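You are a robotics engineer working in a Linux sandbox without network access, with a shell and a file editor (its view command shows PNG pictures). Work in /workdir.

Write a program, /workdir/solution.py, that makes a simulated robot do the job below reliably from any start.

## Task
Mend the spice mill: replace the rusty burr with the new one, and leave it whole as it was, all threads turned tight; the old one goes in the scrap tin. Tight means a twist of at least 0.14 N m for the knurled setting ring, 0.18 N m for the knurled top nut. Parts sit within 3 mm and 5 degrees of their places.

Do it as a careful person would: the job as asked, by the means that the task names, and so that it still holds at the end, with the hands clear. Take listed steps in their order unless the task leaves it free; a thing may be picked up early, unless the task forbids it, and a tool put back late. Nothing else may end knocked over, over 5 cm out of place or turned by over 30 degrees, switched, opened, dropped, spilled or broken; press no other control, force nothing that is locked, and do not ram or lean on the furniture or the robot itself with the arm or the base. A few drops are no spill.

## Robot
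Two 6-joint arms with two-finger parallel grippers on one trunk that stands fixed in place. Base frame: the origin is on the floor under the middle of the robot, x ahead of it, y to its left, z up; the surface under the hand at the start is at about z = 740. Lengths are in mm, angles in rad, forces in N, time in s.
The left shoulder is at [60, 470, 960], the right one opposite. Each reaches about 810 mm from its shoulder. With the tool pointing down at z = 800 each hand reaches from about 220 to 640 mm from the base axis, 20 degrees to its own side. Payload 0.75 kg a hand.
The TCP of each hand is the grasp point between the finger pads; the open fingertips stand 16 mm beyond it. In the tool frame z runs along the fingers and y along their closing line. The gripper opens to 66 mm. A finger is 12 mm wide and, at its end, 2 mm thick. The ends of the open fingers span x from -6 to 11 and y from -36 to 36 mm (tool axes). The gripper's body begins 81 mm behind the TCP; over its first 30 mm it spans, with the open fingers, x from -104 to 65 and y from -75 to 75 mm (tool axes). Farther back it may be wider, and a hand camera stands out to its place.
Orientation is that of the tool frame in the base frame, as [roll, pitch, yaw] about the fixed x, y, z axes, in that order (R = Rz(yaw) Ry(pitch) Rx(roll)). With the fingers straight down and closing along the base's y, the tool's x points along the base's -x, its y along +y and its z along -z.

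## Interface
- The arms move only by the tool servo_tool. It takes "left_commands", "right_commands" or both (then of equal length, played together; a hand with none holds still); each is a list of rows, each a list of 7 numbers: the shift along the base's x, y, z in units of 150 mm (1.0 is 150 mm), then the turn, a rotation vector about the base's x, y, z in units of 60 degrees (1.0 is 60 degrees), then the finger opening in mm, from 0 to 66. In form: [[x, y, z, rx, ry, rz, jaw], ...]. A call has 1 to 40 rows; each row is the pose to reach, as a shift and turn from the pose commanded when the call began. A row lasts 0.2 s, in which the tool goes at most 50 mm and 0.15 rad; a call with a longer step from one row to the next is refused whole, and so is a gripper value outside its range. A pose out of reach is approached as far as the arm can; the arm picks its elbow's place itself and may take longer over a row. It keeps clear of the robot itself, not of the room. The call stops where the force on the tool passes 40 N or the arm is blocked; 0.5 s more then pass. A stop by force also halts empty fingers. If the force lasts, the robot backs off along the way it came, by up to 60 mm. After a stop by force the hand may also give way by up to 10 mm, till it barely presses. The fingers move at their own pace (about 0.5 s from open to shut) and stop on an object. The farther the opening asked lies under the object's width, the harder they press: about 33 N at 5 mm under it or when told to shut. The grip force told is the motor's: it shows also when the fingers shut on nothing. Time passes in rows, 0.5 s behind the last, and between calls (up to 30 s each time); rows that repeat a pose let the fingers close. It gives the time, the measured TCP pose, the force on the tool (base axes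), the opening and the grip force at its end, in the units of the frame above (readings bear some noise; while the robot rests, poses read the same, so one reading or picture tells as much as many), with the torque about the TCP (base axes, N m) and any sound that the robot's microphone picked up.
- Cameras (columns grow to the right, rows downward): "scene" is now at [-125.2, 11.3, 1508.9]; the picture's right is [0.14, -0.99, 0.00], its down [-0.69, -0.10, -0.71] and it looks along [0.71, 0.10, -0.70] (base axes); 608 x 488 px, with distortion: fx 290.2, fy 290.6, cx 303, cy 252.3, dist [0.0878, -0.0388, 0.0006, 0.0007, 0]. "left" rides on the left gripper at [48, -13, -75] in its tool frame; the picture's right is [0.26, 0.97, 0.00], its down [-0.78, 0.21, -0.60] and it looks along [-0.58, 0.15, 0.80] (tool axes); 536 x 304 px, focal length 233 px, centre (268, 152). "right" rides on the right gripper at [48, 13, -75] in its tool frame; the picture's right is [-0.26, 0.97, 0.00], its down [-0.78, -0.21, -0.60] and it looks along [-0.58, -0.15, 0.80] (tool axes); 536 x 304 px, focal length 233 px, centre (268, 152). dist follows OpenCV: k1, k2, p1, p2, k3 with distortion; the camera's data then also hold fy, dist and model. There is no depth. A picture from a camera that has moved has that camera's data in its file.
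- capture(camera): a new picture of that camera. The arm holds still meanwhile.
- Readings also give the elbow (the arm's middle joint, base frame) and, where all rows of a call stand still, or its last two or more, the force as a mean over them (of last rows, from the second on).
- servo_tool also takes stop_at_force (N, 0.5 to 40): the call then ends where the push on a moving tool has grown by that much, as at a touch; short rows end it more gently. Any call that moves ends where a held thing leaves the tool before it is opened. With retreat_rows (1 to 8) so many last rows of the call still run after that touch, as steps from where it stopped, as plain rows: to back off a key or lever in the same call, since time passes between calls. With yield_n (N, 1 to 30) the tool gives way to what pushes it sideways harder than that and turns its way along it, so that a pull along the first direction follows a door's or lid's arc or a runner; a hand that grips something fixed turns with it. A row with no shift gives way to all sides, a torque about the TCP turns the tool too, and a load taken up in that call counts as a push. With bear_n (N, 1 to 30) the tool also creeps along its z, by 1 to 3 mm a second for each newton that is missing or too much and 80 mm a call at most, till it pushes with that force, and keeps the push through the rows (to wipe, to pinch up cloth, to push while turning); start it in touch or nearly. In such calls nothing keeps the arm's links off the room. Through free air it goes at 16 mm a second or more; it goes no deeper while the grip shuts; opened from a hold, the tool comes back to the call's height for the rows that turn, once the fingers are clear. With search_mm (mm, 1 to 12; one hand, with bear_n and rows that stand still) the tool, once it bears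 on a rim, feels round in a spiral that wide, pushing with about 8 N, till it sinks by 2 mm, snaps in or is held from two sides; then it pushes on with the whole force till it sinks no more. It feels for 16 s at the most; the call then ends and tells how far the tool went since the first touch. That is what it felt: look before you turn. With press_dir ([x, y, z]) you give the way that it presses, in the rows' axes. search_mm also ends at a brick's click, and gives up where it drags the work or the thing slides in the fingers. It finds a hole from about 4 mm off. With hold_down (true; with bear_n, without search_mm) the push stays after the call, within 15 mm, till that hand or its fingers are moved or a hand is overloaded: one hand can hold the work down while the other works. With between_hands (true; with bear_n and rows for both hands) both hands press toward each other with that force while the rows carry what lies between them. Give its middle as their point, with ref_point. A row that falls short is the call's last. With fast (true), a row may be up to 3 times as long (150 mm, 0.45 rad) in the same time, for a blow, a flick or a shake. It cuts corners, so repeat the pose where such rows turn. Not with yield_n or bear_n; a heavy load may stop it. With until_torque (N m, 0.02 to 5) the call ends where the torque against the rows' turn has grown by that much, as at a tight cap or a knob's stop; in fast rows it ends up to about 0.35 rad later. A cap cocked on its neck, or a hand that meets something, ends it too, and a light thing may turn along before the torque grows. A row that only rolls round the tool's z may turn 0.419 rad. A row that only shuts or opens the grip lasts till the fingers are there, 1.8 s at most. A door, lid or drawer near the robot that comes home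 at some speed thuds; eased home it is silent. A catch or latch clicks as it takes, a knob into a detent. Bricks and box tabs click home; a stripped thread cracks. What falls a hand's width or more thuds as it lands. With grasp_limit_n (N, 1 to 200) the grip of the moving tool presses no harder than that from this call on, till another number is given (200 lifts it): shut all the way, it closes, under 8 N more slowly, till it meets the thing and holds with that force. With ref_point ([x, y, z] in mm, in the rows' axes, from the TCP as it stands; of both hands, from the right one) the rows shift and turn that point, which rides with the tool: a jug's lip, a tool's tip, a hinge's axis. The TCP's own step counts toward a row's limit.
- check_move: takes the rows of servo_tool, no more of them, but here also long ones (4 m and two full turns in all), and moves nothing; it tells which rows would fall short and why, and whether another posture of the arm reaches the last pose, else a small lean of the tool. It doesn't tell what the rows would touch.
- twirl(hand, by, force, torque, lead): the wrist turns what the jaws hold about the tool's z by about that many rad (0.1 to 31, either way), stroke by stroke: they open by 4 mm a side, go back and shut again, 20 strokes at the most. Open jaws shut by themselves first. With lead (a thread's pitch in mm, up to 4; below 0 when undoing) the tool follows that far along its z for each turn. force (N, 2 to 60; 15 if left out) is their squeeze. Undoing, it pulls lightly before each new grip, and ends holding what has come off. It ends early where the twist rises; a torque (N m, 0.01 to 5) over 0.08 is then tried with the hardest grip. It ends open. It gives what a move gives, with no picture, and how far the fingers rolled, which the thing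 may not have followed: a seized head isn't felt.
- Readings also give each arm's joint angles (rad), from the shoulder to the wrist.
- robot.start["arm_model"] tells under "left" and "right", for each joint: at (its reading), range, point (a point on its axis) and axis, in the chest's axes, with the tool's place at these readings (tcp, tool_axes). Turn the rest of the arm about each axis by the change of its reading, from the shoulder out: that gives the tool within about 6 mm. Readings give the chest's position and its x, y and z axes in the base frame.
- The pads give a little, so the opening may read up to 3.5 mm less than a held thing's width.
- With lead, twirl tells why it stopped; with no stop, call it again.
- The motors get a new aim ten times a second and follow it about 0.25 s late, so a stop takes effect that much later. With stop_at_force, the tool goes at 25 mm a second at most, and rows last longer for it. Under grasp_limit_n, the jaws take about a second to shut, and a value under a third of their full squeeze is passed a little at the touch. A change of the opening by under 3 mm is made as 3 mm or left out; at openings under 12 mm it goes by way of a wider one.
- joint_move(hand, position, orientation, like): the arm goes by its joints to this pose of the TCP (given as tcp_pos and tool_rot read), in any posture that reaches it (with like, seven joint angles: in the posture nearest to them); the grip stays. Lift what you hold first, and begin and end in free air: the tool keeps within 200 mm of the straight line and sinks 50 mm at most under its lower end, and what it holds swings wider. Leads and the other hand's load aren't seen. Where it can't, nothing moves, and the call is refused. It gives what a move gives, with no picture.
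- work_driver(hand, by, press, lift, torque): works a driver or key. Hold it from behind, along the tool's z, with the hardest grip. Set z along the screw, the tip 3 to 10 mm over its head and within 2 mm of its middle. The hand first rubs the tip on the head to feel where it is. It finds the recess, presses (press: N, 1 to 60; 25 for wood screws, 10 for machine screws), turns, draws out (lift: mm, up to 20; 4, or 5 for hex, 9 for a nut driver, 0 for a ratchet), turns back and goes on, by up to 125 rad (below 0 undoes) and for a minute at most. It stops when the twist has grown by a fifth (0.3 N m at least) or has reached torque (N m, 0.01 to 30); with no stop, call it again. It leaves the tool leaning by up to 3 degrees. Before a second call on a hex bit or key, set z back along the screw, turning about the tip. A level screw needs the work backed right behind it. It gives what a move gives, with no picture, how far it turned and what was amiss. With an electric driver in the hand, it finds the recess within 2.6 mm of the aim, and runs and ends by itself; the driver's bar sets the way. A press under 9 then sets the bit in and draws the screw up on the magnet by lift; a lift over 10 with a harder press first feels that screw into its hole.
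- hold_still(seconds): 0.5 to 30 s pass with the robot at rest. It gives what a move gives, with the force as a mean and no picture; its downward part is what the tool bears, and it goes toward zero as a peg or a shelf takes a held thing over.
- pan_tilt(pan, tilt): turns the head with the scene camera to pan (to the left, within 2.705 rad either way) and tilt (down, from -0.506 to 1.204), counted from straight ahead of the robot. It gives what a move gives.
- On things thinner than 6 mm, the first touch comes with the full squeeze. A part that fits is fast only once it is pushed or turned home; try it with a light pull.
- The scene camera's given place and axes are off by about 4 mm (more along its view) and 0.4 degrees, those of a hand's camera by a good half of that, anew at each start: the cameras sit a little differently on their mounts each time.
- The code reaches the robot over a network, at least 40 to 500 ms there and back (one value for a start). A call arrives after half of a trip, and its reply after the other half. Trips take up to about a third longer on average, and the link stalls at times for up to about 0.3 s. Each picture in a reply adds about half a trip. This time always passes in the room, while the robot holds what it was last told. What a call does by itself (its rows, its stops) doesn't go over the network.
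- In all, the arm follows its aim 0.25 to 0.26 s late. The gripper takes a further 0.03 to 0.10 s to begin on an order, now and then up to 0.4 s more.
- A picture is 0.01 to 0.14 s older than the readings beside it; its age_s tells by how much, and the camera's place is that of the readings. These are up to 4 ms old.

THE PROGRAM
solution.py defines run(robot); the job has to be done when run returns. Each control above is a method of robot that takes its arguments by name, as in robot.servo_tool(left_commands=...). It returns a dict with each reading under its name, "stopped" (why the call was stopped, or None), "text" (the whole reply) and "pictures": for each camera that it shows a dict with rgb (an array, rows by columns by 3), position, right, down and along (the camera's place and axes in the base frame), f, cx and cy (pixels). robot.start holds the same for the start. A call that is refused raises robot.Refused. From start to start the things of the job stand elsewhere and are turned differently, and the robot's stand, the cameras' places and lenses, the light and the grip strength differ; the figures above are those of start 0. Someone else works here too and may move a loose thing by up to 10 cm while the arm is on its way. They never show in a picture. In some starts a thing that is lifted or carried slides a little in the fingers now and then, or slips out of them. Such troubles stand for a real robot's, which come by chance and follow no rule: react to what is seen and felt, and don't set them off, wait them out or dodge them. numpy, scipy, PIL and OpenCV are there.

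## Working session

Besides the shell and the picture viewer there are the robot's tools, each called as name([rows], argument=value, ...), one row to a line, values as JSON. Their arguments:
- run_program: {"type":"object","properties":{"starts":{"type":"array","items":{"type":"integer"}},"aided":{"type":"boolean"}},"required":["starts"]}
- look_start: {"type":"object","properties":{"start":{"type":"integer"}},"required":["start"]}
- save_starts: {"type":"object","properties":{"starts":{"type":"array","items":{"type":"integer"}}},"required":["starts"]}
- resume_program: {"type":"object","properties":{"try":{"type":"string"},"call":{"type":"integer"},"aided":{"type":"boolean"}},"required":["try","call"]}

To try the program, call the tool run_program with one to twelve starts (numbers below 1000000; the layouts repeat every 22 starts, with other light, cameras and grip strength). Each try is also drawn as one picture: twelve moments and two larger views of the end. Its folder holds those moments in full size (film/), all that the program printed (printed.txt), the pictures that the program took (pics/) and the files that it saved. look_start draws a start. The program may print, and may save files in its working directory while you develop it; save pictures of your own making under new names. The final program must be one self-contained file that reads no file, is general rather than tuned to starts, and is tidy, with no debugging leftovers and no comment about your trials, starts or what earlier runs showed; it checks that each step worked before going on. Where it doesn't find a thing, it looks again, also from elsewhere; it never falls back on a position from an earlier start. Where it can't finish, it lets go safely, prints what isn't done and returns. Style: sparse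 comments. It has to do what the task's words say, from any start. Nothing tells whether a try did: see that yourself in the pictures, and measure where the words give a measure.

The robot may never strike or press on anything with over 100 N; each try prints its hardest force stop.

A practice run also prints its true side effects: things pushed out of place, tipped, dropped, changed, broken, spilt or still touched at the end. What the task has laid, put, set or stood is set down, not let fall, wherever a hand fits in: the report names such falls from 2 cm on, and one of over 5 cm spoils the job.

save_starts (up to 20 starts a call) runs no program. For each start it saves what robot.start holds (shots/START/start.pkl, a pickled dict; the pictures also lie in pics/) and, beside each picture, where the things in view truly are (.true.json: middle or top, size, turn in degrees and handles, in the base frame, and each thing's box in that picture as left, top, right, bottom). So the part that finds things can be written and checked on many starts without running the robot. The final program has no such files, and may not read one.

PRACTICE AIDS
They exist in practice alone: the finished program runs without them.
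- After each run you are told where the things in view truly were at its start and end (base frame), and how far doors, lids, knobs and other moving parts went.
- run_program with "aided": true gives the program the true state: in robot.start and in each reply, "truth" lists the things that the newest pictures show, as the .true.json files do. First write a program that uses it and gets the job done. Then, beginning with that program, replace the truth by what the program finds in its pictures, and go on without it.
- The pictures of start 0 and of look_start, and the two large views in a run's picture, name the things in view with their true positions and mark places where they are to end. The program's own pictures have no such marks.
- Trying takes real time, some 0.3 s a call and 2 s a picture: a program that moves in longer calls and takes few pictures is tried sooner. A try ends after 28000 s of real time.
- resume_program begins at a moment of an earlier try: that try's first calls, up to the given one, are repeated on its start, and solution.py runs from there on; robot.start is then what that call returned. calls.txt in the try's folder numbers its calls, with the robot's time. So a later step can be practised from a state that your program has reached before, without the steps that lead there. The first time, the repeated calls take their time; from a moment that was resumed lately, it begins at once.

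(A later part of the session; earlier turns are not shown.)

View /workdir/runs/063_start213/film.png

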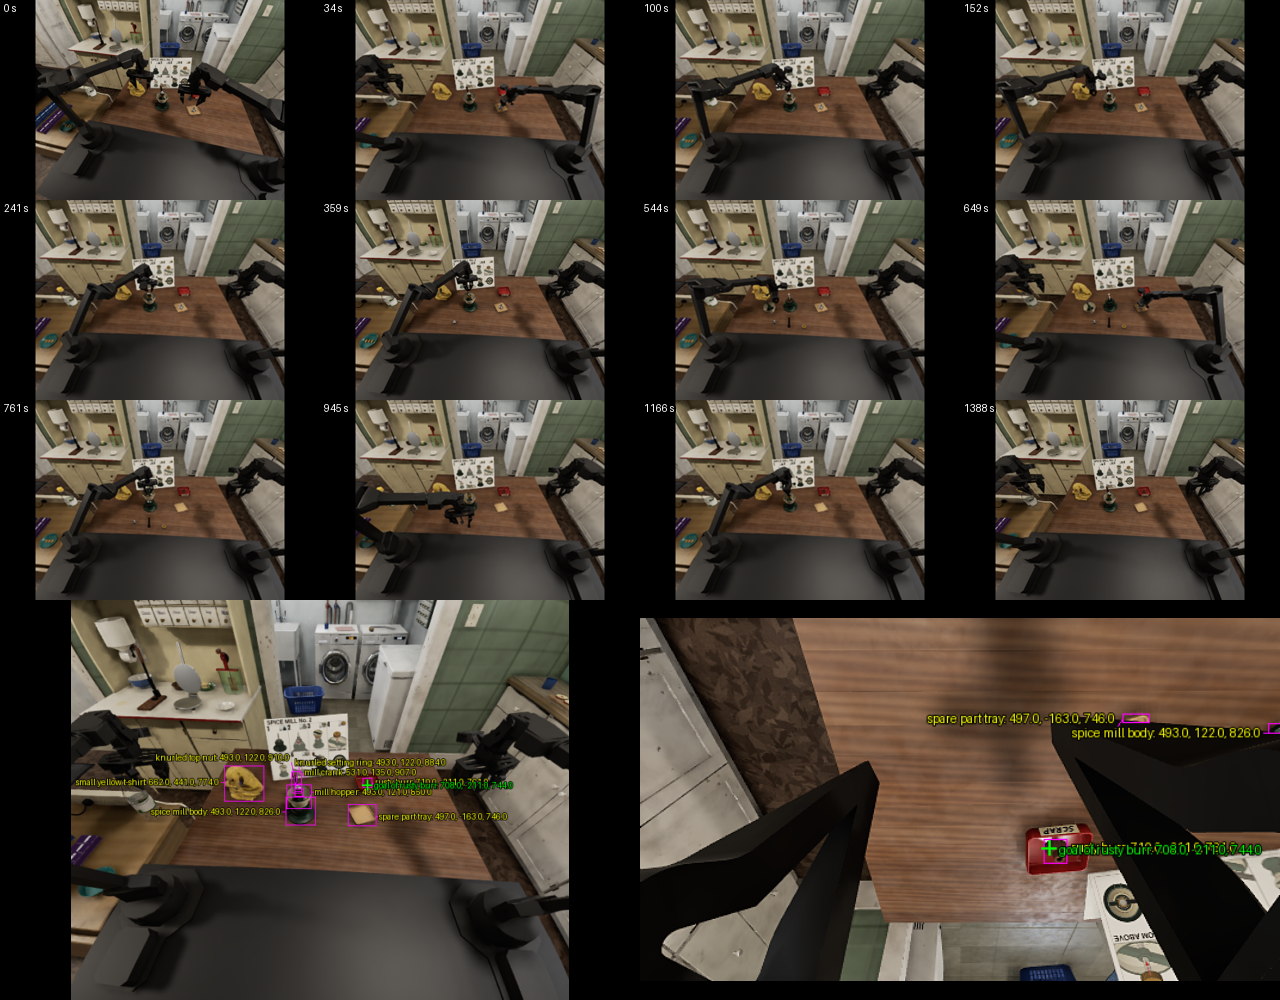

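```bash
cd /workdir; python - <<'E'
import glob,os,cv2,numpy as np
ims=[]
def tile(f,t):
    im=cv2.imread(f)[:,90:450]; im=cv2.resize(im,(480,405),interpolation=cv2.INTER_CUBIC)
    cv2.putText(im,t,(5,22),0,0.7,(0,255,255),2); return im
def pics(s): return sorted(glob.glob(f'runs/063_start{s}/pics/*left.png'),key=lambda f:int(os.path.basename(f).split('_')[0]))
for s in range(204,214): ims.append(tile(pics(s)[-2],str(s)))
p=pics(213)
calls=[l.split() for l in open('runs/063_start213/calls.txt') if 'capture' in l]
allp=sorted(glob.glob('runs/063_start213/pics/*.png'),key=lambda f:int(os.path.basename(f).split('_')[0]))[-len(calls):]
mid=[(f,c[1]) for f,c in zip(allp,calls) if 765<float(c[1])<800 and 'left' in f]
for f,t in mid[:2]: ims.append(tile(f,'213 at '+t))
while len(ims)<12: ims.append(0*ims[0])
cv2.imwrite('tmp/m.png',np.vstack([np.hstack(ims[i:i+4]) for i in (0,4,8)]))
E
grep -l "Left as it is\|Not done" runs/063_*/printed.txt; grep -nE "truth|open\(|pickle" solution.py
```

```text
(no output)
```

View /workdir/tmp/m.png

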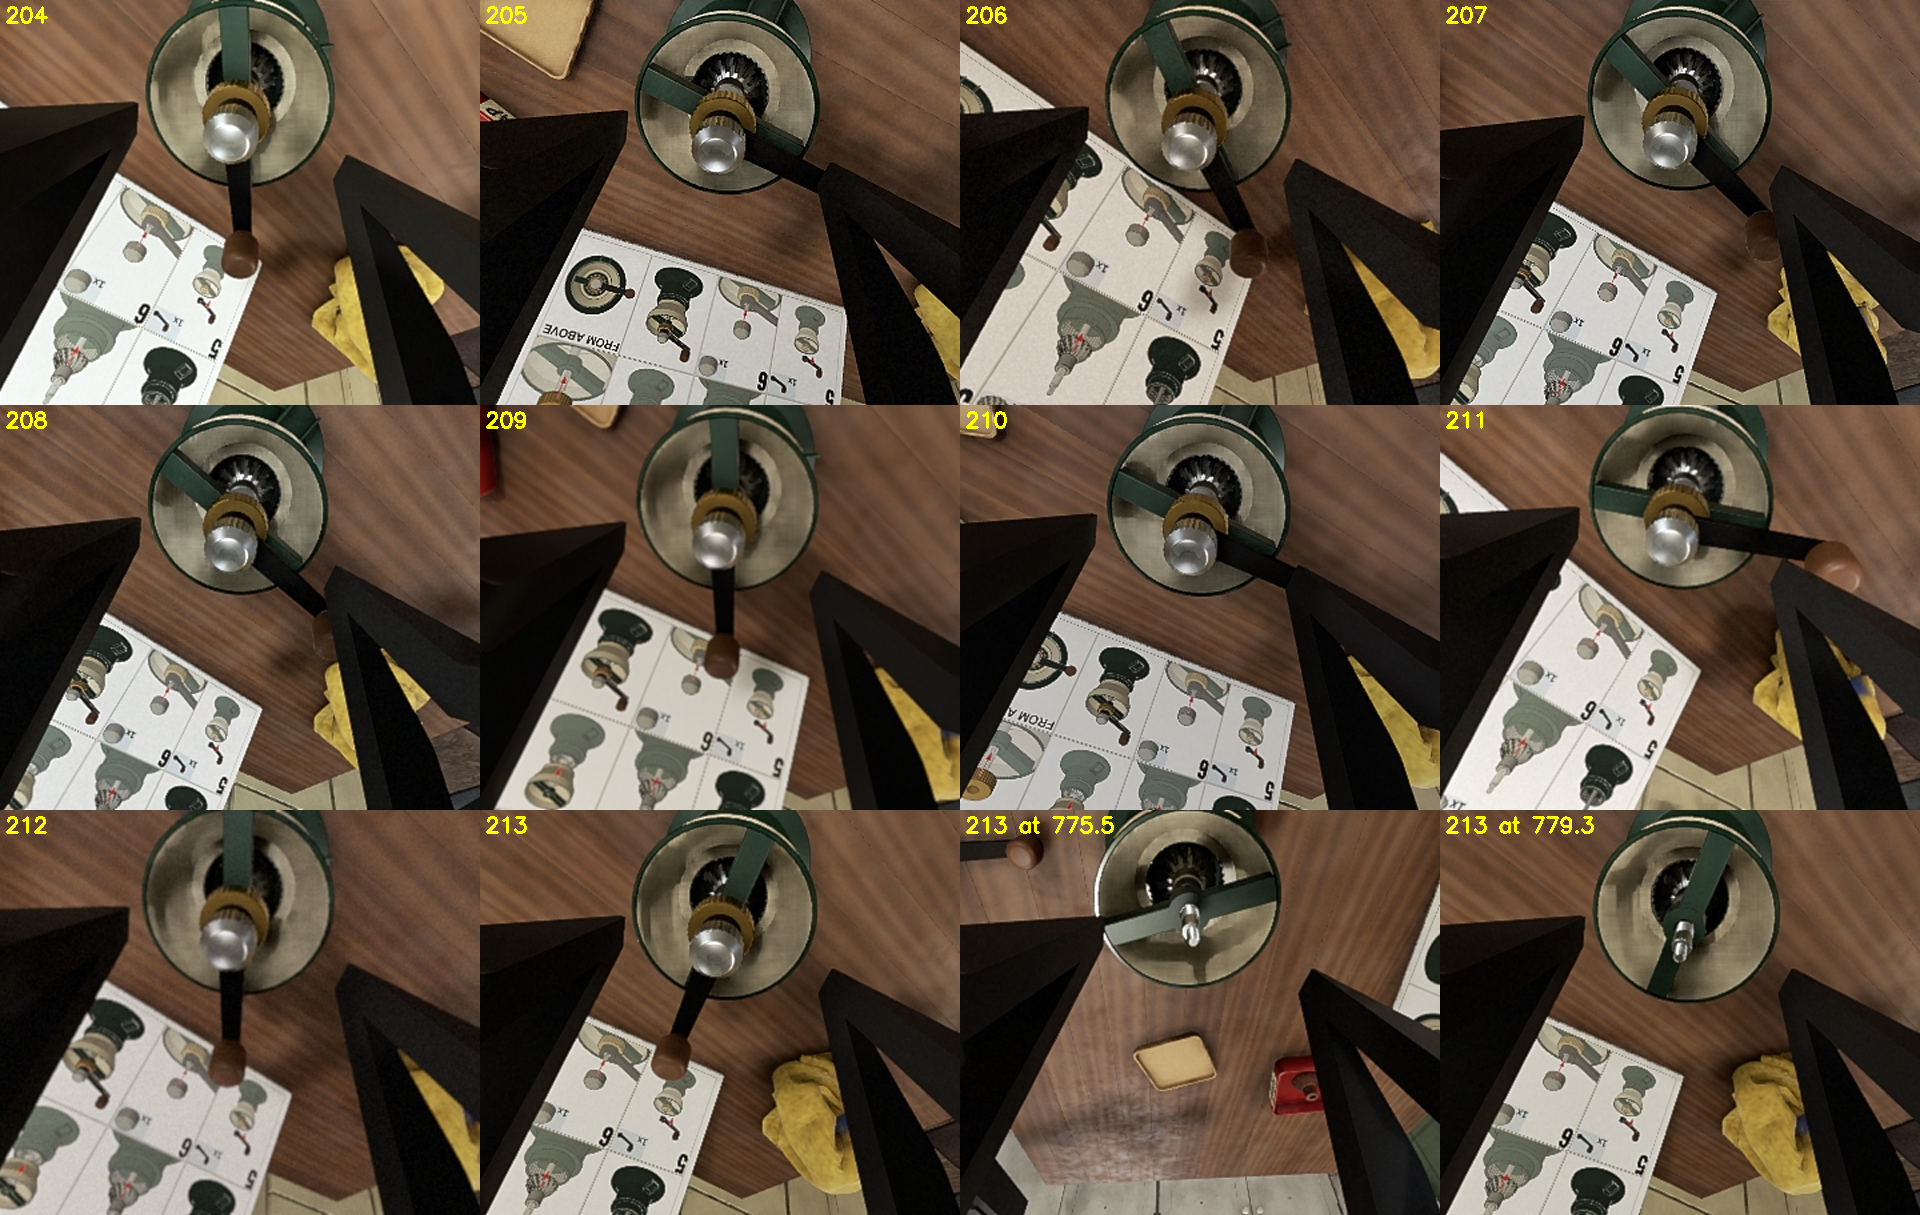

